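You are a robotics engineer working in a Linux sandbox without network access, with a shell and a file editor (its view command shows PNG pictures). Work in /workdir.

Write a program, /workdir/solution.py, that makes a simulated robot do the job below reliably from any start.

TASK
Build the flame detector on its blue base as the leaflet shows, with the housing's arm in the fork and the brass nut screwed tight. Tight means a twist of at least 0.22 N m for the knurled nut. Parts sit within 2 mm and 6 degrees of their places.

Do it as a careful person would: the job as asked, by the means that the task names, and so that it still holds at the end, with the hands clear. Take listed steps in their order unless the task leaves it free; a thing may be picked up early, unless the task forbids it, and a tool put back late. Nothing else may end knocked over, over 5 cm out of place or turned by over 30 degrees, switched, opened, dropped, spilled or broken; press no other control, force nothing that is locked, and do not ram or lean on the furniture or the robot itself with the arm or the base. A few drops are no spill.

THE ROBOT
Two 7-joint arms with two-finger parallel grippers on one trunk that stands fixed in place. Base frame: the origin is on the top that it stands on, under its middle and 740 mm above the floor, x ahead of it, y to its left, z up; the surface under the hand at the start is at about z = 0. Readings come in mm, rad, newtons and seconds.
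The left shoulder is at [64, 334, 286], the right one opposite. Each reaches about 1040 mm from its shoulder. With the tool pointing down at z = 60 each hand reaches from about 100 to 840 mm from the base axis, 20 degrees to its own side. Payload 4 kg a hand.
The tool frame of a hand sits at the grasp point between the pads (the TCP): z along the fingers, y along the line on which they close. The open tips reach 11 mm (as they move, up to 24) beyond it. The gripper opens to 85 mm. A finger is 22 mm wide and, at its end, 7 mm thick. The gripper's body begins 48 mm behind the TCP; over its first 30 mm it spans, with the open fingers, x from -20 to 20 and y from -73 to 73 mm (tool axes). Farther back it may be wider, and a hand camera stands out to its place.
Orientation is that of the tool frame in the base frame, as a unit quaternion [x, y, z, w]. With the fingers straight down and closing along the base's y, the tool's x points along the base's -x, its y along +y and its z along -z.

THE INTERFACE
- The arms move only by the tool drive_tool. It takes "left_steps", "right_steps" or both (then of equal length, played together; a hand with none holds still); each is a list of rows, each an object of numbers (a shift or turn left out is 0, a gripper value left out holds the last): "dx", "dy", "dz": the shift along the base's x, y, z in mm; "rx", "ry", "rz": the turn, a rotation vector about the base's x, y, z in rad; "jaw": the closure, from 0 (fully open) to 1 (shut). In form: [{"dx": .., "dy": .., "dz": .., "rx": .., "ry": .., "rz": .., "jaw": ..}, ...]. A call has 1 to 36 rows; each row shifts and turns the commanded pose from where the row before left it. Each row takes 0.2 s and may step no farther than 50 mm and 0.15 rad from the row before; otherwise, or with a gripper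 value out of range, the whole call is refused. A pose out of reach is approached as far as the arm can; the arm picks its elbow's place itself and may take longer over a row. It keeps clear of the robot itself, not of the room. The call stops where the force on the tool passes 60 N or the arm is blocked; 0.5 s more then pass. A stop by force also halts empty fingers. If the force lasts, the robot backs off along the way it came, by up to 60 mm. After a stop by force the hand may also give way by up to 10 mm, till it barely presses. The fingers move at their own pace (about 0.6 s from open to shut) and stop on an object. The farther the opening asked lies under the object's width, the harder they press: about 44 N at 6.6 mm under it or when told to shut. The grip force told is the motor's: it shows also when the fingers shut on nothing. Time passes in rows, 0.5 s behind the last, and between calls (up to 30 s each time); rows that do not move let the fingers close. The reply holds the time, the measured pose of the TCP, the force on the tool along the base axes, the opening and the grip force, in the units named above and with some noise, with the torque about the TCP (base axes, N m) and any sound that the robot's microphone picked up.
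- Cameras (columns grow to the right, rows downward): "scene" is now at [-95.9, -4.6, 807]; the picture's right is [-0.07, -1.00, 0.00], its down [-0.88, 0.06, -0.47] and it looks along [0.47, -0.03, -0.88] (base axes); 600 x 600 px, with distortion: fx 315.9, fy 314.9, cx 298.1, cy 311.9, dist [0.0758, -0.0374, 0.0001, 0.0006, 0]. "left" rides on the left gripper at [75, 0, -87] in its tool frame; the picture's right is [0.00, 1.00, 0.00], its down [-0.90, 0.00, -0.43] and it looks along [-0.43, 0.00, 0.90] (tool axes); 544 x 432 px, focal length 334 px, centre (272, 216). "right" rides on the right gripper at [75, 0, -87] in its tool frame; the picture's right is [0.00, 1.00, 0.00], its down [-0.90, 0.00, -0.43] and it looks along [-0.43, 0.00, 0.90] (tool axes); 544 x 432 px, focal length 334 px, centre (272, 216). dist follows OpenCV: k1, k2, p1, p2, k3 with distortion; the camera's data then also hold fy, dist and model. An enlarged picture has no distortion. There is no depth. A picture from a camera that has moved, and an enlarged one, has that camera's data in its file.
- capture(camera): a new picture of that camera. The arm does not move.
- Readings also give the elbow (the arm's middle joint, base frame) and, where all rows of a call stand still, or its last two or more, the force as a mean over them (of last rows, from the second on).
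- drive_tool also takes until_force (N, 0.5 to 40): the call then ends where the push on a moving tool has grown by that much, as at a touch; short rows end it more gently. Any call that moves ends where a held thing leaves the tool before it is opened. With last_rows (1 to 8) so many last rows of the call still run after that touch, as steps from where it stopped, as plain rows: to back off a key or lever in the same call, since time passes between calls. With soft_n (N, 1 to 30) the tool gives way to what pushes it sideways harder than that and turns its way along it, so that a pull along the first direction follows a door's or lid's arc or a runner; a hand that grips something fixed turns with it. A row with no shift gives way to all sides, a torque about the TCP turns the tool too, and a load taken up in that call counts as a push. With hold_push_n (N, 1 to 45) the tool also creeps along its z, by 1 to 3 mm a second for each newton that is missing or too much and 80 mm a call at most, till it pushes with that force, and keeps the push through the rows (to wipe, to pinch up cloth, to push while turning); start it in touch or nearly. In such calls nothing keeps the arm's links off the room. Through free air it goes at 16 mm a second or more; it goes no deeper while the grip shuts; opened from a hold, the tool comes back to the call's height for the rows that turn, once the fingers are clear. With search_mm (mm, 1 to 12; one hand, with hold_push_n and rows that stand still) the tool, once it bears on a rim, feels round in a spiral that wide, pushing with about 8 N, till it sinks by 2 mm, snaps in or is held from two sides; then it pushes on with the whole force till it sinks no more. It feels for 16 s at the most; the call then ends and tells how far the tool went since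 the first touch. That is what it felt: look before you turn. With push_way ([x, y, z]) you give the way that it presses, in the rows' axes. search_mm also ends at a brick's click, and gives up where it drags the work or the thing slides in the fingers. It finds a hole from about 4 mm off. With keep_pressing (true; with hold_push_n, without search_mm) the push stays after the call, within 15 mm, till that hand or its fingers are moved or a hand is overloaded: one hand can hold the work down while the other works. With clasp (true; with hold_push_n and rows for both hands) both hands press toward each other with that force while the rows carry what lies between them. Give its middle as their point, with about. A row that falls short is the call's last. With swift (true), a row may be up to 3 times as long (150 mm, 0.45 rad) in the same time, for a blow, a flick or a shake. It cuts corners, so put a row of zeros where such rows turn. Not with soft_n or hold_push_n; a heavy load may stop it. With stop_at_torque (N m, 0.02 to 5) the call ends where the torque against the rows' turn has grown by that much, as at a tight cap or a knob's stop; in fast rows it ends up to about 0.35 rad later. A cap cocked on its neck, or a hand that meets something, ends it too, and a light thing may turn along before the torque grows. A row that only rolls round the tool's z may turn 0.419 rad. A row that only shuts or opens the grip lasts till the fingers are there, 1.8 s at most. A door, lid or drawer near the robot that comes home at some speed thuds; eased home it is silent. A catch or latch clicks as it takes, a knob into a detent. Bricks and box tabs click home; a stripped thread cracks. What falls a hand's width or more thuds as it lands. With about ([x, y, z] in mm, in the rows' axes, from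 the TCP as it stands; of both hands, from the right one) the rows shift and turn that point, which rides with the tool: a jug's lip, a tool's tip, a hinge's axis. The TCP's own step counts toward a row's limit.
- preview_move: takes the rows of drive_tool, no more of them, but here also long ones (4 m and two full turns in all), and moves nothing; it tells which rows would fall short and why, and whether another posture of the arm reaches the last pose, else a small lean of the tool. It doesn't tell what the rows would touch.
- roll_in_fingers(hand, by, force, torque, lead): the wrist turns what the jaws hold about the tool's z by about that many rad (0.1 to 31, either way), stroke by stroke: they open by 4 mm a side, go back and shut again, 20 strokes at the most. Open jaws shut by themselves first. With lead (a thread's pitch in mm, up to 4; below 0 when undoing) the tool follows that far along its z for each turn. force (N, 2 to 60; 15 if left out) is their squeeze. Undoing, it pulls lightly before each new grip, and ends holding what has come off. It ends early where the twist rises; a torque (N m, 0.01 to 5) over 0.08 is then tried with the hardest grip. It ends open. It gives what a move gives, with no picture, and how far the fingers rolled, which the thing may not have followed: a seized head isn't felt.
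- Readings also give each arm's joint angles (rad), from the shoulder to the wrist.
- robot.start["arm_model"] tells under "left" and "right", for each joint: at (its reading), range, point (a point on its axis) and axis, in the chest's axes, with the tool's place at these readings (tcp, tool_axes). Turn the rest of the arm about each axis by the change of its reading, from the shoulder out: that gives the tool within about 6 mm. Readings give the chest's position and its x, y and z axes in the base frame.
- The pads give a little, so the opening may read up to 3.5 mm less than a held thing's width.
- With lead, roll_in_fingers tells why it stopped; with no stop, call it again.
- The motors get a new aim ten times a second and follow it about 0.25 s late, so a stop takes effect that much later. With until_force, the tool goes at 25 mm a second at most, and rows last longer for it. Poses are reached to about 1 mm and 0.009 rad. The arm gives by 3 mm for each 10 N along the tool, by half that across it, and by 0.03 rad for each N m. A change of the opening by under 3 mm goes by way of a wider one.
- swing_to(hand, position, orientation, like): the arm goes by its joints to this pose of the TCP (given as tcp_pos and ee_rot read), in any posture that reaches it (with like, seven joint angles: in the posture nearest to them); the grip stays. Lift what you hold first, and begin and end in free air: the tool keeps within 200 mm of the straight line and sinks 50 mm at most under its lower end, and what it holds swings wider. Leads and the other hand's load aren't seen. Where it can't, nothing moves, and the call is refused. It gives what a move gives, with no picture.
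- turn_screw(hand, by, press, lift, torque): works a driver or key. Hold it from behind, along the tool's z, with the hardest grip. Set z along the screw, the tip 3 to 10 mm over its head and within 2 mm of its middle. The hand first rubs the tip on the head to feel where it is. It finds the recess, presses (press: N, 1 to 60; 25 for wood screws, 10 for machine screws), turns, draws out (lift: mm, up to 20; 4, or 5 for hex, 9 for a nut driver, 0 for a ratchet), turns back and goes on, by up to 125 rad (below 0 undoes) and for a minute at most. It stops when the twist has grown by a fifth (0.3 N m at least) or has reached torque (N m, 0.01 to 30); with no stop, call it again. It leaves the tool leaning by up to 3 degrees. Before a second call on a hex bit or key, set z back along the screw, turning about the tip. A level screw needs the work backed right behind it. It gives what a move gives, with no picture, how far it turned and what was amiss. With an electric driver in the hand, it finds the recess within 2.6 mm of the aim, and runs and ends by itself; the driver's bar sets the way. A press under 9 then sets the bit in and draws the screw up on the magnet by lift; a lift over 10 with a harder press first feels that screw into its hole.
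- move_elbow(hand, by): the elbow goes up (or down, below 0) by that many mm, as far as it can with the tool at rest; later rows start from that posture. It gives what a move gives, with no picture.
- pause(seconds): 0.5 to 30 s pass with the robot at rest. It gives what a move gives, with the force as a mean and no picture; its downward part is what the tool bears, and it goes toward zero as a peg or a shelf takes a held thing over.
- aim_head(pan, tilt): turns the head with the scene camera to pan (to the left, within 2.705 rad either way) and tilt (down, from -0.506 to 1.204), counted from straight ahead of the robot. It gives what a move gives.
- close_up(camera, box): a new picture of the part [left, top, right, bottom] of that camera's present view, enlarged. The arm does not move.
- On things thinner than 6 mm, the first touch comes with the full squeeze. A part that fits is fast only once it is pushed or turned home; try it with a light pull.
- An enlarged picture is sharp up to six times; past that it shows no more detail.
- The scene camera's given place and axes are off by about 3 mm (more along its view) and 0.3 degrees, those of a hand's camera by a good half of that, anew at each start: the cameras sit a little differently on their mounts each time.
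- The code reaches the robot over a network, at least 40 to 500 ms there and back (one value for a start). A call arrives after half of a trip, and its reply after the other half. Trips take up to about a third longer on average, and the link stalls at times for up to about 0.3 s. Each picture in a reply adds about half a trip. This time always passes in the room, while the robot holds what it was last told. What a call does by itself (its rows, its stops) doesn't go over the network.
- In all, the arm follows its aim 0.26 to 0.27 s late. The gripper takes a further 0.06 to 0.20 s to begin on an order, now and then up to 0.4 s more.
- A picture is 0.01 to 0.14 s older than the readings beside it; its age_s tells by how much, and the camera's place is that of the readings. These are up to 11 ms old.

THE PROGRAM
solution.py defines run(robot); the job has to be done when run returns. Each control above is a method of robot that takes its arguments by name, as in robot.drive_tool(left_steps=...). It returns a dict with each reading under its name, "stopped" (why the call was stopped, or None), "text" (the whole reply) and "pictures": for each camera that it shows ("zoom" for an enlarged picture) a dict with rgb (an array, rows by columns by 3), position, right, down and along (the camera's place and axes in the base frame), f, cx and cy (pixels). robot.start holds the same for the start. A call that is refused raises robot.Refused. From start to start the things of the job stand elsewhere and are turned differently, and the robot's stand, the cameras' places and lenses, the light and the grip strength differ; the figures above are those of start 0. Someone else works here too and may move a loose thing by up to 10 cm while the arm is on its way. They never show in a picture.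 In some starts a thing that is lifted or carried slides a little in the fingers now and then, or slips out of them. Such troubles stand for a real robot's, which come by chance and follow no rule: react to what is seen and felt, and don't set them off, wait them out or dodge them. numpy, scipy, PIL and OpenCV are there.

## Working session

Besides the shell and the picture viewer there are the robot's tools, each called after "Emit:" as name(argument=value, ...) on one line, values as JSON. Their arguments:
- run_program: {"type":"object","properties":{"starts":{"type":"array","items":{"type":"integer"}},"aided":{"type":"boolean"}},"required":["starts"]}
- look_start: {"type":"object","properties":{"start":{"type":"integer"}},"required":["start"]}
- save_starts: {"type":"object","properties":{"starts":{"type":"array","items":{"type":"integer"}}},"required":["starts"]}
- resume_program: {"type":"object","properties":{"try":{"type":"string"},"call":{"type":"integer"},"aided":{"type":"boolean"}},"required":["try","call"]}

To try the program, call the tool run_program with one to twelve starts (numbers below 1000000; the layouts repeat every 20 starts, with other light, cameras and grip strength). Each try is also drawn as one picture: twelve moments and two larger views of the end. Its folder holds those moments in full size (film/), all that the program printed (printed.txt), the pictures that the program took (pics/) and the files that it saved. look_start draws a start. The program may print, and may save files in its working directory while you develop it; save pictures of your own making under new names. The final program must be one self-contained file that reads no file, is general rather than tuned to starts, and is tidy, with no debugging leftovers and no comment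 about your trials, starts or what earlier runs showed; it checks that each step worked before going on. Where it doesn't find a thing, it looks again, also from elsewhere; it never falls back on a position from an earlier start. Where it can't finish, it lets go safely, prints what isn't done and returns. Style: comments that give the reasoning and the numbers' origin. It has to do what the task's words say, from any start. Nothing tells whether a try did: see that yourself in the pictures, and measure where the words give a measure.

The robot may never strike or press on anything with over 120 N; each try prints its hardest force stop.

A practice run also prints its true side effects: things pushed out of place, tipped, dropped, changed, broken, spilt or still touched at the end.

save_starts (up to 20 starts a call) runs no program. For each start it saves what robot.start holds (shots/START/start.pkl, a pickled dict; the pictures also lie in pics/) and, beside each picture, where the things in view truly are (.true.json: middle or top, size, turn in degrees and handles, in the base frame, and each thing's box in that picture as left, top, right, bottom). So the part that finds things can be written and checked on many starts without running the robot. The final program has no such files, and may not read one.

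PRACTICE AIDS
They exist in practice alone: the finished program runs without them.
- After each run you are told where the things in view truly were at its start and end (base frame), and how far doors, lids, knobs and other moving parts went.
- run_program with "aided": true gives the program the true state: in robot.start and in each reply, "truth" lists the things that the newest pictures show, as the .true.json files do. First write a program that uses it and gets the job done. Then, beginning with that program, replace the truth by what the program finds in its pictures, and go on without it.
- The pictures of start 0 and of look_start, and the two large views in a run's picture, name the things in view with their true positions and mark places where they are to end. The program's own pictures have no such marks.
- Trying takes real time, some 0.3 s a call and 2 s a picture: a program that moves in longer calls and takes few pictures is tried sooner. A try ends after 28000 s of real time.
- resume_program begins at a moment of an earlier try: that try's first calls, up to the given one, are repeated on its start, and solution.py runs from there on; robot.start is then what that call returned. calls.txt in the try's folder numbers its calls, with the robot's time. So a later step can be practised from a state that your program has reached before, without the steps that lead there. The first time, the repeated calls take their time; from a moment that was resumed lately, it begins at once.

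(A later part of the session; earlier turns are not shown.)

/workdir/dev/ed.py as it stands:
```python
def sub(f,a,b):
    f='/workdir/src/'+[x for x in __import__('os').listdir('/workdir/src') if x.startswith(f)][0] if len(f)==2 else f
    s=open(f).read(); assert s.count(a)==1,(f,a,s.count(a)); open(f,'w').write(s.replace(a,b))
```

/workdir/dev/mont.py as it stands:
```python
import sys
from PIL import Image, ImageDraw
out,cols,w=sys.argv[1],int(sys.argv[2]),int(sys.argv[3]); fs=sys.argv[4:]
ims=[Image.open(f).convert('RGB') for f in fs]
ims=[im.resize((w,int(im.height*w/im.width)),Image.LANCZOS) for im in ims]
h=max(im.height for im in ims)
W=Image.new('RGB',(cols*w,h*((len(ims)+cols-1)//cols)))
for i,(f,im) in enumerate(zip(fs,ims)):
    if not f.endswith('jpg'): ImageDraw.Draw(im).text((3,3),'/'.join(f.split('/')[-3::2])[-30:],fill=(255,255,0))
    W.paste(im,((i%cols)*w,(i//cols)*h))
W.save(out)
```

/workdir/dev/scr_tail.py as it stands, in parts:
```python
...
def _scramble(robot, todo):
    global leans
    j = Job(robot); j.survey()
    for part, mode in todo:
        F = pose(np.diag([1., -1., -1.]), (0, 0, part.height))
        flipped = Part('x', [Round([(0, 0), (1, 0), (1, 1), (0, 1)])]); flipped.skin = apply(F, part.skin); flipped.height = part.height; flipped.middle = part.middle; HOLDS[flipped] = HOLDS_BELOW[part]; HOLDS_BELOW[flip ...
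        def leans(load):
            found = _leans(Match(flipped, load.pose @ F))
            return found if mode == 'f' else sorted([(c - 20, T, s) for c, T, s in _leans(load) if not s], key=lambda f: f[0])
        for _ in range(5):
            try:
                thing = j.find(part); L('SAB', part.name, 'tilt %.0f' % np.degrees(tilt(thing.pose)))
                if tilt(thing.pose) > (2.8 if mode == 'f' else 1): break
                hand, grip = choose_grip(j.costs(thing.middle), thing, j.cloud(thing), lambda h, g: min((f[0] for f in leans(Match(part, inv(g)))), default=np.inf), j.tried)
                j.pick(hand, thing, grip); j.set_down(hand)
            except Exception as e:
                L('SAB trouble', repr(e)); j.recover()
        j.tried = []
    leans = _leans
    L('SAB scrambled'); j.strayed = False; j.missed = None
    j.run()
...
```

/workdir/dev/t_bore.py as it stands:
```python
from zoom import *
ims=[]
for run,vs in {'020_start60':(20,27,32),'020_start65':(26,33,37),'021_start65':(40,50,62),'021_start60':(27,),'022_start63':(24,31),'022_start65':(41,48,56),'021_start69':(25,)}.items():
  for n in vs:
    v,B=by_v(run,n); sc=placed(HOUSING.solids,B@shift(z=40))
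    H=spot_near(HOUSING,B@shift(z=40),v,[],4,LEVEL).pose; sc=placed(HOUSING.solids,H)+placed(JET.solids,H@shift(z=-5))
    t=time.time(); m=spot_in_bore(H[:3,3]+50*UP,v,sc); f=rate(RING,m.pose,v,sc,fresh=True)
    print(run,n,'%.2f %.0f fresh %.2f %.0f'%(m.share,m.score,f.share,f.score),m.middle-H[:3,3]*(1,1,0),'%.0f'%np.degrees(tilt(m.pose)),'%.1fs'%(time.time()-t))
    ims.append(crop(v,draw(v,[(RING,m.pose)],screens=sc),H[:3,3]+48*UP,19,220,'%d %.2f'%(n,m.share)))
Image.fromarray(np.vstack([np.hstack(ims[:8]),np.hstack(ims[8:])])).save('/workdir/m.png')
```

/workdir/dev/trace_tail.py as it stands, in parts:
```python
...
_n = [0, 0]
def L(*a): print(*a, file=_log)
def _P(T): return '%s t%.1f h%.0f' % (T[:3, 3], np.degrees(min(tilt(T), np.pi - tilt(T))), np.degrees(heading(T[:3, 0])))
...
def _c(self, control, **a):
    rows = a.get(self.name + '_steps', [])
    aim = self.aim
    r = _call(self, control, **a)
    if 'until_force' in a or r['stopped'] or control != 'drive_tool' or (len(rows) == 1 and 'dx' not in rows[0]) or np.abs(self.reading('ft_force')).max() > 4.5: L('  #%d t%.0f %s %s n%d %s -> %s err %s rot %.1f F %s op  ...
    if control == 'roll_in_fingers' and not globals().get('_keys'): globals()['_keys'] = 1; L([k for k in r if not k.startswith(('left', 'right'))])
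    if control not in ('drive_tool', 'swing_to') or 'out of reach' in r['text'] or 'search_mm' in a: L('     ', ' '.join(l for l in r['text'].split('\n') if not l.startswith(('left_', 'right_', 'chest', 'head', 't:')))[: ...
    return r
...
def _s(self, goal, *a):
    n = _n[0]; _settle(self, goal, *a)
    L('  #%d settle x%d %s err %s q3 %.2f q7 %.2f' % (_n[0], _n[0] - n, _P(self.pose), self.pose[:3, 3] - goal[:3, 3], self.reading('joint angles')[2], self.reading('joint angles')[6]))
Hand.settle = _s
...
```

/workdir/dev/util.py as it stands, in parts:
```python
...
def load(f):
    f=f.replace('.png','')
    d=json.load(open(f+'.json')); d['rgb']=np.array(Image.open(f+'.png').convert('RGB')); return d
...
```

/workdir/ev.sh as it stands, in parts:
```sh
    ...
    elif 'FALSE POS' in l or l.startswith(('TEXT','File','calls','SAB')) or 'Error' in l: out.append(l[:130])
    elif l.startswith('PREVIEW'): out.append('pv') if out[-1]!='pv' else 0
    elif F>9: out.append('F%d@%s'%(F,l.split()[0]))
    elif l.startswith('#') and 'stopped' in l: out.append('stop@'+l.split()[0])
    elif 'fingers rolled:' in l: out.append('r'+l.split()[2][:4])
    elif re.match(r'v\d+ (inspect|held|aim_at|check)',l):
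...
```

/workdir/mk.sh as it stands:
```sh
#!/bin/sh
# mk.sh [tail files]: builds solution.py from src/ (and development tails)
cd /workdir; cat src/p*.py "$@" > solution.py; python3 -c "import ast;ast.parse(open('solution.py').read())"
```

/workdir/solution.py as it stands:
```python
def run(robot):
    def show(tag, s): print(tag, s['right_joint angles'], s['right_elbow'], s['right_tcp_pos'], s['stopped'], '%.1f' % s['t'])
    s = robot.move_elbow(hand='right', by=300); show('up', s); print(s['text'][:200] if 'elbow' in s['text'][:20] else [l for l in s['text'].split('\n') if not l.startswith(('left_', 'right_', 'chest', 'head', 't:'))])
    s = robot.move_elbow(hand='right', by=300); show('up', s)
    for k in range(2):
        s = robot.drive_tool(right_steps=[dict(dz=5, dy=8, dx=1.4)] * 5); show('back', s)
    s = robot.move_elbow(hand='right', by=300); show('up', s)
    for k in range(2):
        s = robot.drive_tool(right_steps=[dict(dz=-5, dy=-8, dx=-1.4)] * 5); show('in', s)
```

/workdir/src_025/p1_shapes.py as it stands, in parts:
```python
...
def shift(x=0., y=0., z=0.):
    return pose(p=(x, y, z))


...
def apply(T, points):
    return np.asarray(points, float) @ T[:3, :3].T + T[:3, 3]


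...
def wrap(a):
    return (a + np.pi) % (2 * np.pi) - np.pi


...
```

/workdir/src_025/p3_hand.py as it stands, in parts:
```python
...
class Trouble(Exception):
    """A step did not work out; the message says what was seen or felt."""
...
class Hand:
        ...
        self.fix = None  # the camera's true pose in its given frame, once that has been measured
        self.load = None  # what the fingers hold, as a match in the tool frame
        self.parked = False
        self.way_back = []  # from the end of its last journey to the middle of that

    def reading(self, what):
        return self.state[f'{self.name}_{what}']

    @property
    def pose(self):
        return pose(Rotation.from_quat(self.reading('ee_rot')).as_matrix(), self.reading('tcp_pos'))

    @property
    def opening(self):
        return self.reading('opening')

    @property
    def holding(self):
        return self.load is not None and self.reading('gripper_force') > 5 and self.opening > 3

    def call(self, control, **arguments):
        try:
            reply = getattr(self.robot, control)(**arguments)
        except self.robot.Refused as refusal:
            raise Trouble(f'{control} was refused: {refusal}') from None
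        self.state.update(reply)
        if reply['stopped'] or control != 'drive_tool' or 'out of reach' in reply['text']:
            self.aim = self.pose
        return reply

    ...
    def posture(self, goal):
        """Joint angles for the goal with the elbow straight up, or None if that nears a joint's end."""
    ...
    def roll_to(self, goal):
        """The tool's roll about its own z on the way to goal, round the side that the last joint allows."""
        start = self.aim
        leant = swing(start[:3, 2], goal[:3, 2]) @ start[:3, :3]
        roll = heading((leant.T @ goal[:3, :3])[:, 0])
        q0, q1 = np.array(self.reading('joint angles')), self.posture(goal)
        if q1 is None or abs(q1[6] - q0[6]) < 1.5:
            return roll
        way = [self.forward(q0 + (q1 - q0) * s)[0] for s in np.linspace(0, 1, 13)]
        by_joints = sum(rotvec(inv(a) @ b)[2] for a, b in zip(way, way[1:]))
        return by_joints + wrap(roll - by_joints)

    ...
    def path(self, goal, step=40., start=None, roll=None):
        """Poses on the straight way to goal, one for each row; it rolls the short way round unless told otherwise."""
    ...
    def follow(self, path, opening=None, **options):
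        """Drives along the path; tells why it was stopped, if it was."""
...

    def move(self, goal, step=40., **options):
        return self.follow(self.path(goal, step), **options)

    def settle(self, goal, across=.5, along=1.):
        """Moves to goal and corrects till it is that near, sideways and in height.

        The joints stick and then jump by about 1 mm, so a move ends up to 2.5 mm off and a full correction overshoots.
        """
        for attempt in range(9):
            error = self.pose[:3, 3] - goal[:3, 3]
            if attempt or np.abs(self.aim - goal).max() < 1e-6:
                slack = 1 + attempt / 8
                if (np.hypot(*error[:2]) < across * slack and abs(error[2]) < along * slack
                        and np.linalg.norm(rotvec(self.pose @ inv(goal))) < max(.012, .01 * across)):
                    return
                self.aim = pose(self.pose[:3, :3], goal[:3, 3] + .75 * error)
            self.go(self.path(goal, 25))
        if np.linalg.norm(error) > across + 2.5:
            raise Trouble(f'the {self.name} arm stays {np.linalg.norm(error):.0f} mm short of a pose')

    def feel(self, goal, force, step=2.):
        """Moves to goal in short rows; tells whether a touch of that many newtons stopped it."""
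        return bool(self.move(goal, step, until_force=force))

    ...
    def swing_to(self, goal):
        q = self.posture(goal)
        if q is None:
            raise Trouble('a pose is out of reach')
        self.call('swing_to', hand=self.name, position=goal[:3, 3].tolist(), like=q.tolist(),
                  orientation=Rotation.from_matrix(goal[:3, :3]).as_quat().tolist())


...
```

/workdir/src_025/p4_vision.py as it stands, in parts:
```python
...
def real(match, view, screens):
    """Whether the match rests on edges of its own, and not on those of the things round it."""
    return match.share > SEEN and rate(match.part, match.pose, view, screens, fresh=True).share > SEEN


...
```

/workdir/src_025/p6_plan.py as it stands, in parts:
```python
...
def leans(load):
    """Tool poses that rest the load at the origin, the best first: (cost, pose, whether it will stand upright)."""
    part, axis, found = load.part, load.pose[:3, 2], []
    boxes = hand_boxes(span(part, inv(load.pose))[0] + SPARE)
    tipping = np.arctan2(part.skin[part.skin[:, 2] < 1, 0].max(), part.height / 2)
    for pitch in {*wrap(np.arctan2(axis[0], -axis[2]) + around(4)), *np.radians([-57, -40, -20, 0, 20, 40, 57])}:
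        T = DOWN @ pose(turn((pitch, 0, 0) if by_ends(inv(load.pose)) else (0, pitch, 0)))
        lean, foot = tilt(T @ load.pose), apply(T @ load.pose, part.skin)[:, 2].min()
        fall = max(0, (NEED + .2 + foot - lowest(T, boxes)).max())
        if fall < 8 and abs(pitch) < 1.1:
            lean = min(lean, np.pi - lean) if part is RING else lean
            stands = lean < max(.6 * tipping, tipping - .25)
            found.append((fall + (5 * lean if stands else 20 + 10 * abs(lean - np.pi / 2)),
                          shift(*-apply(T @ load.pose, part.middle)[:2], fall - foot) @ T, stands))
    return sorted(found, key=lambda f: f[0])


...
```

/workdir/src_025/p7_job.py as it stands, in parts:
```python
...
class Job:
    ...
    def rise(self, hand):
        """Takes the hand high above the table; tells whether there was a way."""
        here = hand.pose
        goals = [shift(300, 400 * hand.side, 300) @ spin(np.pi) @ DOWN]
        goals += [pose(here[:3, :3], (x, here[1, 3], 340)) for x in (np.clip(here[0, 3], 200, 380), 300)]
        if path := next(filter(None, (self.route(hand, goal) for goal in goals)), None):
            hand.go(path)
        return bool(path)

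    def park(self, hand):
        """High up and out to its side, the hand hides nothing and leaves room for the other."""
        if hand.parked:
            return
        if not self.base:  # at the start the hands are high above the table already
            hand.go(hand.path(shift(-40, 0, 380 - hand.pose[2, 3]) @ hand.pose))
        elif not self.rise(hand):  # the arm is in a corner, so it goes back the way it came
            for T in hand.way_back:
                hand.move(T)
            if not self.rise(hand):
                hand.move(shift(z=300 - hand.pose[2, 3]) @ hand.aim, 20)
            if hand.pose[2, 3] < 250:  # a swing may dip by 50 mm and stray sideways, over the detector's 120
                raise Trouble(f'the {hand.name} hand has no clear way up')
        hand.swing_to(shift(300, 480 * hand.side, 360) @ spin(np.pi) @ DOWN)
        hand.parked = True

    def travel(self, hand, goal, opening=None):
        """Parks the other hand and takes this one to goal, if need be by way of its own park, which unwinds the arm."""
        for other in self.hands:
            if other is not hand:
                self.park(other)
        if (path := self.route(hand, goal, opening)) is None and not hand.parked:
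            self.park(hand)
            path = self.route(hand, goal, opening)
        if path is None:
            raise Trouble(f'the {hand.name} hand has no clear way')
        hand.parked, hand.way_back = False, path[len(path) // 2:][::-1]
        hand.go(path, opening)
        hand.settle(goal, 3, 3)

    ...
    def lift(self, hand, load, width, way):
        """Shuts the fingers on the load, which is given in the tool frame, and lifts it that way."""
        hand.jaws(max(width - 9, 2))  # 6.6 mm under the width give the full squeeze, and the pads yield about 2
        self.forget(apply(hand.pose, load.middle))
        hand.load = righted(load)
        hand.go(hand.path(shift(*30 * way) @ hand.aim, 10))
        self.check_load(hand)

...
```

```bash
cd /workdir/dev; python3 - <<'E'
from ed import sub
sub('p3','''    def call(self, control''','''    @property
    def flipped(self):
        """Whether the shoulder has tipped over backward, as it may when the wrist passes close to it."""
        return self.reading('joint angles')[1] < 0

    def call(self, control''')
sub('p3','''        q0, q1 = np.array(self.reading('joint angles')), self.posture(goal)
''','''        q0, q1 = np.array(self.reading('joint angles')), self.posture(goal)
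        if self.flipped:  # the same arm, with its shoulder turned half round and bent the usual way
            q0[:3] = wrap(q0[0] + np.pi), -q0[1], wrap(q0[2] + np.pi)
''')
sub('p3','''    def move(self, goal, step=40., **options):
        return self.follow(self.path(goal, step), **options)
''','''    def journey(self, path, opening=None):
        """Goes a long way in stretches, as the arm may let its elbow sink till the forearm sweeps the table's things."""
        for first in range(0, len(path), 10):
            self.go(path[first:first + 10], opening)
            if self.reading('elbow')[2] < 380:  # raised, it is at 400 to 700 all over the table
                self.call('move_elbow', hand=self.name, by=200)

    def move(self, goal, step=40., opening=None):
        self.go(self.path(goal, step), opening)
''')
sub('p3','''            self.go(self.path(goal, 25))
''','''            self.move(goal, 25)
''')
sub('p3','''bool(self.move(goal, step, until_force=force))''','''bool(self.follow(self.path(goal, step), until_force=force))''')
sub('p3','''        q = self.posture(goal)
        if q is None:
            raise Trouble('a pose is out of reach')
        self.call('swing_to', hand=self.name, position=goal[:3, 3].tolist(), like=q.tolist(),
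                  orientation=Rotation.from_matrix(goal[:3, :3]).as_quat().tolist())
''','''        """Goes by the joints to the posture with the elbow up or, if there is no way to that, to any."""
        target = dict(hand=self.name, position=goal[:3, 3].tolist(),
                      orientation=Rotation.from_matrix(goal[:3, :3]).as_quat().tolist())
        try:
            self.call('swing_to', like=self.posture(goal).tolist(), **target)
        except Trouble:
            self.call('swing_to', **target)
''')
sub('p7','''            hand.go(path)
        return bool(path)''','''            hand.journey(path)
        return bool(path)''')
sub('p7','''            hand.go(hand.path(shift(-40, 0, 380 - hand.pose[2, 3]) @ hand.pose))''','''            hand.move(shift(-40, 0, 380 - hand.pose[2, 3]) @ hand.pose)''')
sub('p7','''        hand.go(path, opening)
''','''        hand.journey(path, opening)
''')
sub('p7','''            if other is not hand:
                self.park(other)''','''            if other is not hand or hand.flipped and not hand.load:
                self.park(other)''')
sub('p7','''        hand.go(hand.path(shift(*30 * way) @ hand.aim, 10))''','''        hand.move(shift(*30 * way) @ hand.aim, 10)''')
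sub('p4','''    """Whether the match rests on edges of its own, and not on those of the things round it."""
    return match.share > SEEN and rate''','''    """Whether the match rests on enough edges of its own (the small jet scores 25), not on those of things round it."""
    return match.share > SEEN and match.score > 17 and rate''')
sub('p6','''        if fall < 8 and abs(pitch) < 1.1:
''','''        if fall < 30 and abs(pitch) < 1.1:
''')
sub('p6','''            found.append((fall + (5 * lean if stands else 20 + 10 * abs(lean - np.pi / 2)),
                          shift(*-apply(T @ load.pose, part.middle)[:2], fall - foot) @ T, stands))''','''            cost = fall + 50 * (fall > 8) + (5 * lean if stands else 20 + 10 * abs(lean - np.pi / 2))  # a long fall comes last
            found.append((cost, shift(*-apply(T @ load.pose, part.middle)[:2], fall - foot) @ T, stands))''')
sub('/workdir/dev/trace_tail.py',"""q3 %.2f q7 %.2f' % (_n[0], _n[0] - n, _P(self.pose), self.pose[:3, 3] - goal[:3, 3], self.reading('joint angles')[2], self.reading('joint angles')[6]))""","""q3 %.2f q7 %.2f el %.0f%s' % (_n[0], _n[0] - n, _P(self.pose), self.pose[:3, 3] - goal[:3, 3], self.reading('joint angles')[2], self.reading('joint angles')[6], self.reading('elbow')[2], ' FLIP' * self.flipped))""")
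sub('/workdir/dev/trace_tail.py',"""    if control == 'roll_in_fingers' and not""","""    if self.reading('elbow')[2] < 380 or control == 'move_elbow': L('   ELBOW', control, self.reading('elbow'), self.flipped)
    if control == 'roll_in_fingers' and not""")
sub('/workdir/ev.sh',"""    elif l.startswith('PREVIEW')""","""    elif l.startswith('ELBOW'): out.append('el'+l.split()[-2][:3]+('^' if 'move_' in l else ''))
    elif l.startswith('PREVIEW')""")
sub('/workdir/ev.sh',"""l.split()[2][:4])""","""l.split('fingers rolled:')[1].split()[0][:4])""")
E
python3 t_bore.py | cut -c1-100; grep -h "fingers rolled:" ../runs/026_start80/log.txt | cut -c1-200; sed -i "s/j = Job(robot); j.survey()/j = Job(robot); j.survey(); assert not j.hands[0].flipped and not j.hands[1].flipped/" scr_tail.py;  python3 - <<'E'
import pickle,glob
for k in range(20):
    s=pickle.load(open(f'/workdir/shots/{k}/start.pkl','rb')); print(s['left_joint angles'][1],s['right_joint angles'][1],end='; ')
E
```

```text
020_start60 20 0.35 2 fresh 0.26 -5 [-1.  -0.1 74.8] 46 3.4s
020_start60 27 0.76 86 fresh 0.77 56 [ 0.6  0.1 82.2] 90 5.6s
020_start60 32 0.77 86 fresh 0.77 60 [ 0.6  0.1 82.5] 90 5.5s
020_start65 26 0.37 7 fresh 0.11 -16 [-0.4  1.9 92.4] 34 3.3s
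020_start65 33 0.80 88 fresh 0.81 60 [-0.7  0.4 81.8] 94 6.0s
020_start65 37 0.82 95 fresh 0.81 59 [-0.6  0.4 81.9] 94 6.0s
021_start65 40 0.38 9 fresh 0.16 -14 [ 0.5  1.9 92.5] 36 3.3s
021_start65 50 0.75 94 fresh 0.74 71 [-0.5 -0.  81.9] 61 5.6s
021_start65 62 0.84 121 fresh 0.83 60 [ 0.3  0.5 90.1] 40 5.4s
021_start60 27 0.75 60 fresh 0.74 40 [-0.3 -0.  76.6] 0 5.6s
022_start63 24 0.44 11 fresh 0.31 -6 [-0.8 -0.1 76.9] 62 3.2s
022_start63 31 0.77 89 fresh 0.74 51 [-0.3 -0.4 80.6] 37 5.7s
022_start65 41 0.39 5 fresh 0.37 2 [ 0.1 -0.4 77.3] 77 3.2s
022_start65 48 0.77 59 fresh 0.79 42 [-0.  -0.6 81.5] 69 5.7s
022_start65 56 0.85 111 fresh 0.86 75 [-0.3  0.7 90.7] 42 5.6s
021_start69 25 0.47 11 fresh 0.34 -8 [-0.1 -1.4 75.8] 46 3.3s
      hardest press of base, trunk or arm so far: 56 N stops so far: 2 fingers rolled: 17.104 strokes: 6
      hardest press of base, trunk or arm so far: 56 N stops so far: 2 fingers rolled: 1.745 strokes: 3 stopped: the twist at the wrist rose to the torque asked for
      hardest press of base, trunk or arm so far: 56 N stops so far: 2 fingers rolled: 0.035 strokes: 2 stopped: the twist at the wrist rose to the torque asked for
0.539 0.37; 0.204 0.525; 0.674 0.37; 0.372 0.347; 0.351 0.391; 0.518 0.382; 0.229 0.321; 0.607 0.447; 0.349 0.302; 0.286 0.354; -0.49 0.353; 0.597 0.41; 0.51 0.412; 0.29 0.579; 0.417 0.597; 0.274 0.267; 0.436 0.354; 0.606 0.375; 0.515 0.475; 0.075 0.469; 
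```

```bash
cd /workdir; grep -H "recognise.*\(housing\|chimney\|tube\|jet\).* tilt \(8\|9\|1[0-9][0-9]\)" runs/026*/log.txt | sed 's/runs.026_start//; s/.log.txt: *recognise//; s/\[.*tilt/ tilt/' | tr '\n' ';'; 
```

```text
80 v29 housing sh 0.58 sc 112  tilt 89;80 v39 housing sh 0.56 sc 118  tilt 90;82 v13 castle chimney sh 0.68 sc 95  tilt 101;82 v17 castle chimney sh 0.78 sc 89  tilt 180;82 v77 castle chimney sh 0.74 sc 88  tilt 180;82 v81 castle chimney sh 0.66 sc 110  tilt 101;83 v15 housing sh 0.60 sc 84  tilt 90;83 v23 housing sh 0.52 sc 69  tilt 90;83 v28 housing sh 0.63 sc 137  tilt 90;83 v36 housing sh 0.62 sc 141  tilt 90;83 v52 collector tube sh 0.64 sc 75  tilt 103;83 v56 collector tube sh 0.64 sc 79  tilt 102;83 v60 collector tube sh 0.62 sc 75  tilt 102;83 v64 collector tube sh 0.65 sc 79  tilt 102;83 v73 collector tube sh 0.72 sc 55  tilt 8;89 v21 castle chimney sh 0.59 sc 66  tilt 101;89 v26 flame jet sh 0.60 sc 40  tilt 90;89 v27 flame jet sh 0.42 sc 7  tilt 9;89 v34 flame jet sh 0.36 sc 3  tilt 95;89 v36 flame jet sh 0.72 sc 47  tilt 90;89 v91 castle chimney sh 0.74 sc 114  tilt 101;
```

```bash
cd /workdir; python3 dev/mont.py m.png 4 400 runs/026_start80/v029.jpg runs/026_start80/v039.jpg runs/026_start83/v015.jpg runs/026_start83/v023.jpg runs/026_start83/v028.jpg runs/026_start82/v017.jpg runs/026_start82/v077.jpg runs/026_start89/v021.jpg runs/026_start83/v021.jpg runs/026_start83/v022.jpg runs/026_start89/v026.jpg runs/026_start89/v027.jpg
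```

```text
(no output)
```

View /workdir/m.png

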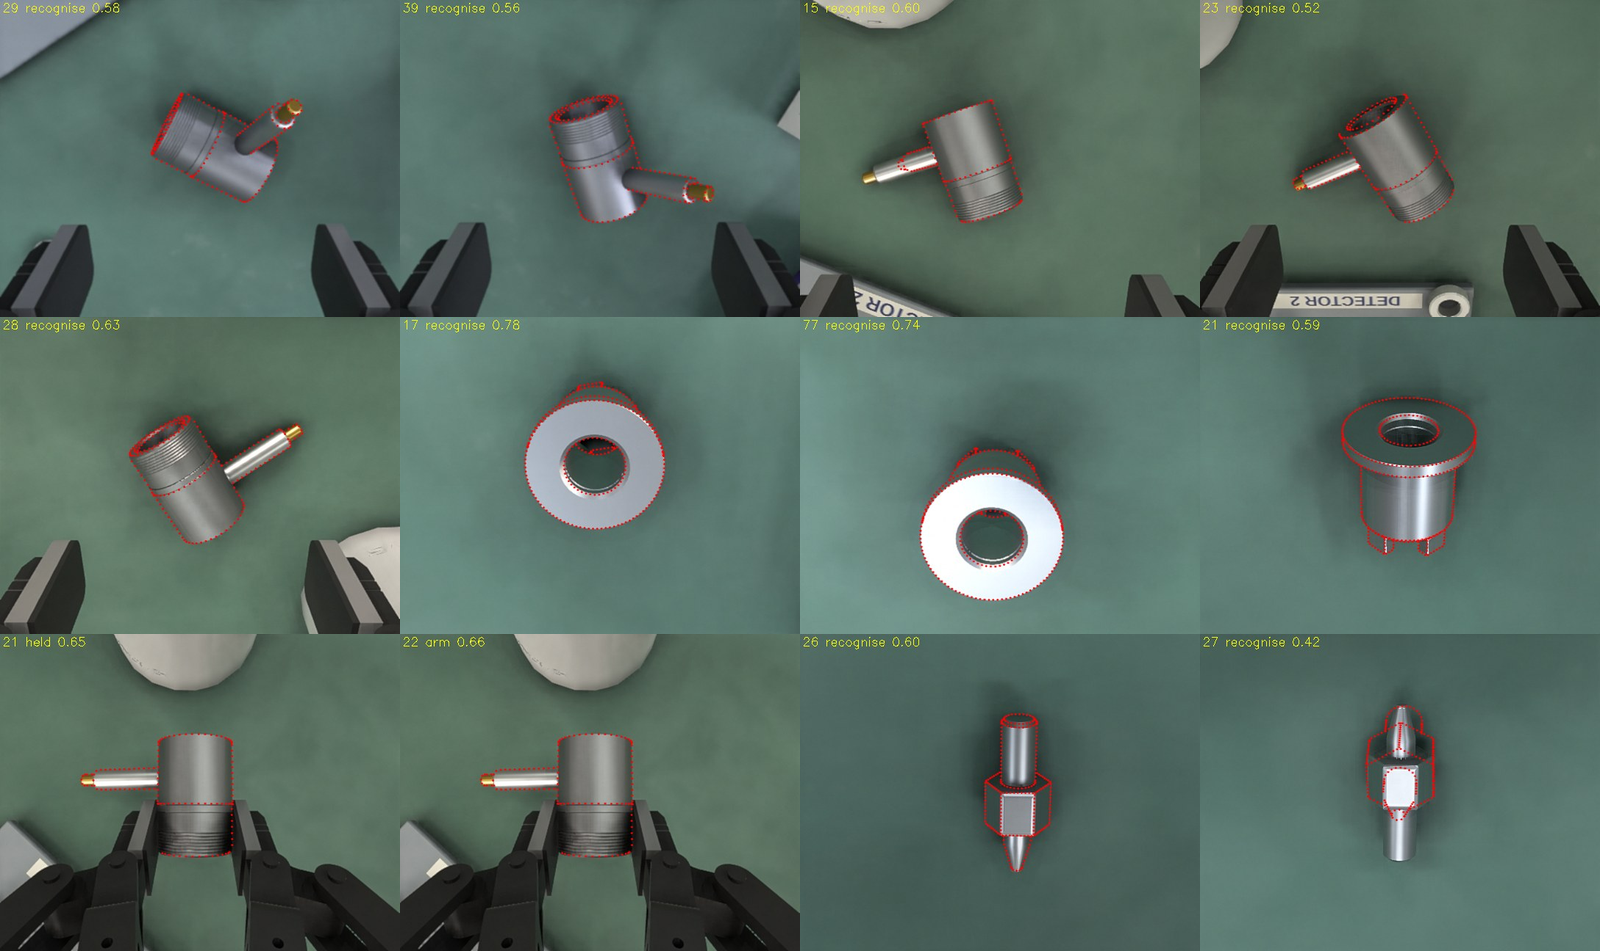

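```bash
cd /workdir; ./mk.sh dev/trace_tail.py
```

```text
(no output)
```

Emit:
run_program(starts=[106,108,111,118,102,116])

```text
start 106: the program ran to its end; ended at 1465 s after 2460 calls; force stops 0; side effects: none; picture: runs/029_start106/film.png
truly, at the start (base frame, mm): detector base middle [277.0, -23.0, 33.0], turned -112.0 degrees; flame jet middle [265.0, -161.0, 18.0], turned -16.0 degrees; collector housing middle [228.0, 155.0, 33.0], turned -90.0 degrees; insulator ring middle [113.0, -54.0, 4.0], turned 145.0 degrees; collector tube middle [278.0, -193.0, 26.0], turned -180.0 degrees; insulator ring middle [351.0, -140.0, 4.0], turned 2.0 degrees; castle chimney middle [353.0, 133.0, 20.0], turned -45.0 degrees; knurled nut middle [425.0, 204.0, 8.0], turned -129.0 degrees; flame detector leaflet middle [522.0, -125.0, 133.0], turned -87.0 degrees; purple glove carton middle [530.0, -435.0, 35.0], turned -96.0 degrees; detector small parts board middle [260.0, -250.0, 11.0], turned -90.0 degrees; green wipes box middle [530.0, 335.0, 40.0], turned -82.0 degrees; detector metal parts board middle [260.0, 150.0, 4.0], turned -90.0 degrees
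truly, at the end (base frame, mm): detector base middle [277.0, -23.0, 33.0], turned -112.0 degrees; collector housing middle [269.0, -42.0, 65.0], turned -113.0 degrees; insulator ring middle [113.0, -54.0, 4.0], turned 145.0 degrees; collector tube middle [278.0, -193.0, 26.0], turned -180.0 degrees; insulator ring middle [277.0, -23.0, 76.0], turned 15.0 degrees; castle chimney middle [353.0, 133.0, 20.0], turned -45.0 degrees; knurled nut middle [425.0, 204.0, 8.0], turned -129.0 degrees; centrifuge stop key middle [401.0, 754.0, 166.0], slid to -0.0 (shut 0.0, open 2.0); centrifuge start key middle [401.0, 794.0, 166.0], slid to -0.0 (shut 0.0, open 2.0); purple glove carton middle [530.0, -435.0, 35.0], turned -96.0 degrees; green wipes box middle [530.0, 335.0, 40.0], turned -82.0 degrees; detector small parts board middle [260.0, -250.0, 11.0], turned -90.0 degrees
truly, parts that move: centrifuge lid turns from 0 (shut) to 98 (open) degrees: -0 at the start, -0 to -0 on the way, -0 at the end; centrifuge stop key slides from 0 (shut) to 2 (open) mm: -0 at the start, -0 to -0 on the way, -0 at the end; centrifuge start key slides from 0 (shut) to 2 (open) mm: -0 at the start, -0 to -0 on the way, -0 at the end
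Not done: collector tube, insulator ring, castle chimney, knurled nut. The last trouble: the right hand has no clear way.

start 108: the program ran to its end; ended at 1995 s after 2487 calls; force stops 0; side effects: none; picture: runs/029_start108/film.png
truly, at the start (base frame, mm): detector base middle [178.0, -27.0, 33.0], turned -93.0 degrees; collector housing middle [178.0, 205.0, 33.0], turned -90.0 degrees; insulator ring middle [86.0, 33.0, 4.0], turned -7.0 degrees; collector tube middle [188.0, -289.0, 18.0], turned -52.0 degrees; insulator ring middle [424.0, -248.0, 4.0], turned 58.0 degrees; castle chimney middle [313.0, 34.0, 15.0], turned -156.0 degrees; knurled nut middle [343.0, 291.0, 8.0], turned 77.0 degrees; flame detector leaflet middle [459.0, 25.0, 133.0], turned -86.0 degrees; purple glove carton middle [480.0, -385.0, 35.0], turned -96.0 degrees; green wipes box middle [480.0, 385.0, 40.0], turned -82.0 degrees; detector metal parts board middle [210.0, 200.0, 4.0], turned -90.0 degrees; detector small parts board middle [210.0, -200.0, 11.0], turned -90.0 degrees
truly, at the end (base frame, mm): detector base middle [178.0, -27.0, 33.0], turned -93.0 degrees; collector housing middle [177.0, -48.0, 65.0], turned -93.0 degrees; insulator ring middle [86.0, 33.0, 4.0], turned -7.0 degrees; collector tube middle [188.0, -289.0, 18.0], turned -52.0 degrees; insulator ring middle [178.0, -28.0, 76.0], turned 115.0 degrees; castle chimney middle [313.0, 34.0, 15.0], turned -156.0 degrees; knurled nut middle [343.0, 291.0, 8.0], turned 77.0 degrees; green wipes box middle [480.0, 385.0, 40.0], turned -82.0 degrees; centrifuge stop key middle [351.0, 804.0, 166.0], slid to -0.0 (shut 0.0, open 2.0); purple glove carton middle [480.0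, -385.0, 35.0], turned -96.0 degrees; centrifuge start key middle [351.0, 844.0, 166.0], slid to -0.0 (shut 0.0, open 2.0)
truly, parts that move: centrifuge stop key slides from 0 (shut) to 2 (open) mm: -0 at the start, -0 to -0 on the way, -0 at the end; centrifuge start key slides from 0 (shut) to 2 (open) mm: -0 at the start, -0 to -0 on the way, -0 at the end
Not done: collector tube, insulator ring, castle chimney, knurled nut. The last trouble: the left hand has no clear way.

start 111: the program ran to its end; ended at 1990 s after 2571 calls; force stops 0; side effects: none; picture: runs/029_start111/film.png
truly, at the start (base frame, mm): detector base middle [232.0, -14.0, 33.0], turned 162.0 degrees; collector housing middle [178.0, 205.0, 33.0], turned -90.0 degrees; insulator ring middle [95.0, 84.0, 4.0], turned -152.0 degrees; collector tube middle [256.0, -205.0, 26.0], turned 158.0 degrees; insulator ring middle [324.0, -141.0, 4.0], turned 178.0 degrees; castle chimney middle [285.0, 253.0, 23.0], turned 100.0 degrees; knurled nut middle [286.0, 114.0, 12.0], turned 79.0 degrees; flame detector leaflet middle [465.0, 13.0, 133.0], turned -92.0 degrees; green wipes box middle [480.0, 385.0, 40.0], turned -82.0 degrees; detector metal parts board middle [210.0, 200.0, 4.0], turned -90.0 degrees; purple glove carton middle [480.0, -385.0, 35.0], turned -96.0 degrees; detector small parts board middle [195.0, -201.0, 11.0], turned -98.0 degrees
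truly, at the end (base frame, mm): detector base middle [232.0, -14.0, 33.0], turned 162.0 degrees; collector housing middle [178.0, 205.0, 33.0], turned -90.0 degrees; insulator ring middle [95.0, 84.0, 4.0], turned -152.0 degrees; collector tube middle [256.0, -205.0, 26.0], turned 158.0 degrees; insulator ring middle [324.0, -141.0, 4.0], turned 178.0 degrees; castle chimney middle [285.0, 253.0, 23.0], turned 100.0 degrees; knurled nut middle [286.0, 114.0, 12.0], turned 79.0 degrees; green wipes box middle [480.0, 385.0, 40.0], turned -82.0 degrees; centrifuge stop key middle [352.0, 804.0, 166.0], slid to -0.0 (shut 0.0, open 2.0); purple glove carton middle [480.0, -385.0, 35.0], turned -96.0 degrees; centrifuge start key middle [352.0, 844.0, 166.0], slid to -0.0 (shut 0.0, open 2.0)
truly, parts that move: centrifuge stop key slides from 0 (shut) to 2 (open) mm: -0 at the start, -0 to -0 on the way, -0 at the end; centrifuge start key slides from 0 (shut) to 2 (open) mm: -0 at the start, -0 to -0 on the way, -0 at the end
Not done: housing, insulator ring, collector tube, insulator ring, castle chimney, knurled nut. The last trouble: the right hand has no clear way.

start 118: the program ran to its end; ended at 1517 s after 2594 calls; force stops 0; side effects: none; picture: runs/029_start118/film.png
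truly, at the start (base frame, mm): detector base middle [237.0, 32.0, 33.0], turned -154.0 degrees; flame jet middle [375.0, -252.0, 18.0], turned -37.0 degrees; collector housing middle [74.0, 77.0, 25.0], turned -92.0 degrees; insulator ring middle [121.0, -121.0, 10.0], turned 142.0 degrees; collector tube middle [133.0, -160.0, 26.0], turned 95.0 degrees; insulator ring middle [156.0, -283.0, 4.0], turned -90.0 degrees; castle chimney middle [303.0, 276.0, 20.0], turned 172.0 degrees; knurled nut middle [316.0, 386.0, 8.0], turned -164.0 degrees; flame detector leaflet middle [458.0, 48.0, 133.0], turned -92.0 degrees; green wipes box middle [480.0, 435.0, 40.0], turned -82.0 degrees; detector small parts board middle [210.0, -150.0, 11.0], turned -90.0 degrees; detector metal parts board middle [210.0, 250.0, 4.0], turned -90.0 degrees; purple glove carton middle [480.0, -335.0, 35.0], turned -96.0 degrees
truly, at the end (base frame, mm): detector base middle [237.0, 32.0, 33.0], turned -154.0 degrees; flame jet middle [375.0, -252.0, 18.0], turned -37.0 degrees; collector housing middle [74.0, 77.0, 25.0], turned -92.0 degrees; insulator ring middle [121.0, -121.0, 10.0], turned 142.0 degrees; collector tube middle [133.0, -160.0, 26.0], turned 95.0 degrees; insulator ring middle [156.0, -283.0, 4.0], turned -90.0 degrees; castle chimney middle [303.0, 276.0, 20.0], turned 172.0 degrees; knurled nut middle [316.0, 386.0, 8.0], turned -164.0 degrees; green wipes box middle [480.0, 435.0, 40.0], turned -82.0 degrees; purple glove carton middle [480.0, -335.0, 35.0], turned -96.0 degrees; detector metal parts board middle [210.0, 250.0, 4.0], turned -90.0 degrees
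Not done: flame jet, housing, insulator ring, collector tube, insulator ring, castle chimney, knurled nut. The last trouble: the right hand has no clear way.

start 102: the program ran to its end; ended at 2074 s after 2570 calls; force stops 0; side effects: none; picture: runs/029_start102/film.png
truly, at the start (base frame, mm): detector base middle [268.0, 24.0, 33.0], turned 90.0 degrees; flame jet middle [184.0, -99.0, 26.0], turned 177.0 degrees; collector housing middle [228.0, 255.0, 33.0], turned -90.0 degrees; insulator ring middle [387.0, 79.0, 4.0], turned 174.0 degrees; collector tube middle [203.0, -289.0, 18.0], turned 42.0 degrees; insulator ring middle [349.0, -88.0, 10.0], turned -178.0 degrees; castle chimney middle [290.0, 164.0, 19.0], turned -116.0 degrees; knurled nut middle [143.0, 98.0, 8.0], turned -54.0 degrees; flame detector leaflet middle [522.0, 101.0, 133.0], turned -90.0 degrees; green wipes box middle [530.0, 435.0, 40.0], turned -82.0 degrees; purple glove carton middle [530.0, -335.0, 35.0], turned -96.0 degrees; detector small parts board middle [260.0, -150.0, 11.0], turned -90.0 degrees; detector metal parts board middle [260.0, 250.0, 4.0], turned -90.0 degrees
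truly, at the end (base frame, mm): detector base middle [268.0, 24.0, 33.0], turned 90.0 degrees; collector housing middle [228.0, 255.0, 33.0], turned -90.0 degrees; insulator ring middle [387.0, 79.0, 4.0], turned 174.0 degrees; collector tube middle [203.0, -289.0, 18.0], turned 42.0 degrees; insulator ring middle [349.0, -88.0, 10.0], turned -178.0 degrees; castle chimney middle [290.0, 164.0, 19.0], turned -116.0 degrees; knurled nut middle [143.0, 98.0, 8.0], turned -54.0 degrees; green wipes box middle [530.0, 435.0, 40.0], turned -82.0 degrees; purple glove carton middle [530.0, -335.0, 35.0], turned -96.0 degrees; detector metal parts board middle [260.0, 250.0, 4.0], turned -90.0 degrees; centrifuge stop key middle [401.0, 854.0, 166.0], slid to -0.0 (shut 0.0, open 2.0)
truly, parts that move: centrifuge stop key slides from 0 (shut) to 2 (open) mm: -0 at the start, -0 to -0 on the way, -0 at the end
Not done: housing, insulator ring, collector tube, insulator ring, castle chimney, knurled nut. The last trouble: the right hand has no clear way.

start 116: the program ran to its end; ended at 1833 s after 2594 calls; force stops 0; side effects: none; picture: runs/029_start116/film.png
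truly, at the start (base frame, mm): detector base middle [154.0, 89.0, 33.0], turned 14.0 degrees; flame jet middle [239.0, -258.0, 18.0], turned -12.0 degrees; collector housing middle [376.0, 347.0, 25.0], turned 8.0 degrees; insulator ring middle [297.0, 125.0, 4.0], turned 98.0 degrees; collector tube middle [229.0, -188.0, 18.0], turned -131.0 degrees; insulator ring middle [331.0, 7.0, 4.0], turned 52.0 degrees; castle chimney middle [309.0, 267.0, 18.0], turned 11.0 degrees; knurled nut middle [296.0, 62.0, 8.0], turned -85.0 degrees; flame detector leaflet middle [475.0, 41.0, 133.0], turned -90.0 degrees; green wipes box middle [480.0, 485.0, 40.0], turned -82.0 degrees; detector small parts board middle [185.0, -81.0, 11.0], turned -91.0 degrees; detector metal parts board middle [210.0, 300.0, 4.0], turned -90.0 degrees
truly, at the end (base frame, mm): detector base middle [154.0, 89.0, 33.0], turned 14.0 degrees; flame jet middle [239.0, -258.0, 18.0], turned -12.0 degrees; collector housing middle [376.0, 347.0, 25.0], turned 8.0 degrees; insulator ring middle [297.0, 125.0, 4.0], turned 98.0 degrees; collector tube middle [229.0, -188.0, 18.0], turned -131.0 degrees; insulator ring middle [331.0, 7.0, 4.0], turned 52.0 degrees; castle chimney middle [309.0, 267.0, 18.0], turned 11.0 degrees; knurled nut middle [296.0, 62.0, 8.0], turned -85.0 degrees; green wipes box middle [480.0, 485.0, 40.0], turned -82.0 degrees; detector metal parts board middle [210.0, 300.0, 4.0], turned -90.0 degrees; purple glove carton middle [480.0, -285.0, 35.0], turned -96.0 degrees
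Not done: flame jet, housing, insulator ring, collector tube, insulator ring, castle chimney, knurled nut. The last trouble: the left hand has no clear way.
```

```bash
cd /workdir; for s in 118 102 106; do echo == $s; grep -v PREVIEW runs/029_start$s/log.txt | grep -m1 -B9 "TROUBLE" | cut -c1-165 | sed 's/  */ /g'; grep -m2 PREVIEW runs/029_start$s/log.txt | cut -c1-220; grep TROUBLE runs/029_start$s/log.txt | sort | uniq -c; done
```

```text
== 118
 insulator ring 0.62 83 [ 129.2 -121.2 6.2] t43.3 h30
 flame jet 0.75 69 [ 380. -252.1 -0.2] t0.7 h-158
 insulator ring 0.61 82 [ 160.7 -283.6 0.3] t0.6 h132
 collector tube 0.54 35 [ 138.1 -160.3 8.4] t0.5 h147
 (survey cpu 25)
 (recover cpu 25)
> build flame jet
> find flame jet
> calibrate right
!! TROUBLE in travel the right hand has no clear way
   PREVIEW right hand would fall short: row 15, 16, 17, 18, 19, 20, 21, 22, 23 (row 15: joint 6, 7 at its end (1 is at the shoulder); short by 3.0 mm and 0.035 rad; another posture of the arm reaches the last pose)
   PREVIEW right hand would fall short: row 15, 16, 17, 18, 19, 20, 21, 22, 23 (row 15: joint 6, 7 at its end (1 is at the shoulder); short by 3.0 mm and 0.035 rad; another posture of the arm reaches the last pose)
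     37 !! TROUBLE in travel the right hand has no clear way
== 102
> inspect left flame jet
 v11 inspect jet sh 0.83 sc 41 [265.9 23.3 36.7] t1.0 h92 moved [ 0.4 -1.4 2.1]
 (false test)
 v12 inspect housing sh 0.10 sc -51 [262.2 24. 40.8] t8.6 h87 moved [-4.3 -0.3 1.1]
> build housing
> find housing
> calibrate right
> rise left
 #64 t114 l swing n0 -> [299.8 480.5 359.5] t0.1 h-0 err [-0.2 80.5 59.5] rot 0.2 F [-0.1 1. -0.5] op 69.8 gf 0 q3 -0.04 q7 0.57 
!! TROUBLE in travel the right hand has no clear way
   PREVIEW right hand would fall short: row 15, 16, 17, 18, 19, 20, 21, 22, 23, 24 (row 15: joint 6, 7 at its end (1 is at the shoulder); short by 8.0 mm and 0.087 rad; another posture of the arm reaches the last pose)
   PREVIEW right hand would fall short: row 15, 16, 17, 18, 19, 20, 21, 22, 23, 24 (row 15: joint 6, 7 at its end (1 is at the shoulder); short by 8.0 mm and 0.087 rad; another posture of the arm reaches the last pose)
     36 !! TROUBLE in travel the right hand has no clear way
== 106
 v39 inspect tube sh 0.33 sc 3 [277. -24.8 70. ] t2.6 h-112 moved [-0.4 -0. 1.5]
> build collector tube
> find collector tube
 #140 settle x0 [107.2 -51.7 108.3] t0.3 h-23 err [-1.4 0.7 1.3] q3 -0.58 q7 -2.19 el 681
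 recognise v40 collector tube sh 0.57 sc 33 [121.1 -58.8 32. ] t15.8 h-27 tilt 164
 recognise v41 insulator ring sh 0.84 sc 120 [112.8 -54.9 0.4] t0.1 h-23 tilt 0
 #143 settle x0 [108.3 -52.8 107.7] t0.3 h-23 err [-0.3 -0.4 0.7] q3 -0.58 q7 -2.18 el 679
 recognise v42 collector tube sh 0.58 sc 34 [121.5 -58.6 31.9] t16.2 h-29 tilt 164
 recognise v43 insulator ring sh 0.84 sc 122 [113.1 -54.5 0.5] t0.2 h-24 tilt 0
!! TROUBLE in find the collector tube is not where it was seen
   PREVIEW right hand would fall short: row 16, 17, 18, 19, 20, 21, 22, 23 (row 16: joint 6, 7 at its end (1 is at the shoulder); short by 17.0 mm and 0.192 rad; another posture of the arm reaches the last pose)
   PREVIEW right hand would fall short: row 16, 17, 18, 19, 20, 21, 22, 23 (row 16: joint 6, 7 at its end (1 is at the shoulder); short by 17.0 mm and 0.192 rad; another posture of the arm reaches the last pose)
      1 !! TROUBLE in find the collector tube is not where it was seen
     33 !! TROUBLE in travel the right hand has no clear way
```

```bash
cd /workdir; diff src_025/p3_hand.py src/p3_hand.py | head -30; diff src_022/p3_hand.py src_025/p3_hand.py; grep -v PREVIEW runs/029_start102/log.txt | grep " r swing\|ELBOW" | head -4 | cut -c1-170;  grep -v PREVIEW runs/025_start82/log.txt | grep -A6 "calibrate right" | cut -c1-150; grep PREVIEW runs/029_start102/log.txt | head -60 | sed 's/.*fall short: //; s/(1 is at.*//' | sed 's/^row [0-9, ]*//' | sort | uniq -c | sort -rn | head -5
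```

```text
49a50,54
>     @property
>     def flipped(self):
>         """Whether the shoulder has tipped over backward, as it may when the wrist passes close to it."""
>         return self.reading('joint angles')[1] < 0
> 
94a100,101
>         if self.flipped:  # the same arm, with its shoulder turned half round and bent the usual way
>             q0[:3] = wrap(q0[0] + np.pi), -q0[1], wrap(q0[2] + np.pi)
141,142c148,156
<     def move(self, goal, step=40., **options):
<         return self.follow(self.path(goal, step), **options)
---
>     def journey(self, path, opening=None):
>         """Goes a long way in stretches, as the arm may let its elbow sink till the forearm sweeps the table's things."""
>         for first in range(0, len(path), 10):
>             self.go(path[first:first + 10], opening)
>             if self.reading('elbow')[2] < 380:  # raised, it is at 400 to 700 all over the table
>                 self.call('move_elbow', hand=self.name, by=200)
> 
>     def move(self, goal, step=40., opening=None):
>         self.go(self.path(goal, step), opening)
157c171
<             self.go(self.path(goal, 25))
---
>             self.move(goal, 25)
163c177
<         return bool(self.move(goal, step, until_force=force))
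---
>         return bool(self.follow(self.path(goal, step), until_force=force))
4a5
> WRIST = (0, 0, -310)  # where the wrist bends, in the tool frame
31a33
>         self.way_back = []  # from the end of its last journey to the middle of that
71c73
<         wrist = apply(goal, (0, 0, -310)) - self.points[1]  # the wrist bends 310 mm behind the TCP
---
>         wrist = apply(goal, WRIST) - self.points[1]
102,103c104,105
<         """Poses on the straight way to goal, one for each row."""
<         start, roll = (self.aim, self.roll_to(goal)) if start is None else (start, roll)
---
>         """Poses on the straight way to goal, one for each row; it rolls the short way round unless told otherwise."""
>         start = self.aim if start is None else start
  #4 t17 r swing n0  -> [ 300.1 -479.9  360. ] t0.1 h0 err [ -98.9 -343.4  -20. ] rot 180.0 F [ 0.3 -0.5  0.1] op 85.5 gf 0 q3 0.01 q7 0.56 
> calibrate right
  #20 settle x0 [263.6  23.8 163.5] t0.3 h0 err [ 0.   0.7 -1.5] q3 -0.71 q7 -1.44
   v1 spot_base base sh 0.76 [269.3  26.7  -1.4] t0.2 h90 moved [ 5.7  3.7 -1.4]
  #23 settle x0 [264.   23.9 166.2] t0.1 h135 err [0.4 0.8 1.2] q3 -1.33 q7 0.49
   v2 spot_base base sh 0.67 [267.3  22.4  -3.1] t0.4 h90 moved [ 3.7 -0.7 -3.1]
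  #26 settle x0 [264.1  22.5 164.8] t0.2 h67 err [ 0.5 -0.6 -0.2] q3 -1.04 q7 -0.48
   v3 spot_base base sh 0.73 [266.8  26.   -1. ] t0.3 h90 moved [ 3.2  2.9 -1. ]
     18 (row 16: joint 6, 7 at its end 
     12 (row 15: joint 6, 7 at its end 
      5 (row 18: joint 6, 7 at its end 
      5 (row 17: joint 6, 7 at its end 
      5 (row 13: joint 6, 7 at its end 
```

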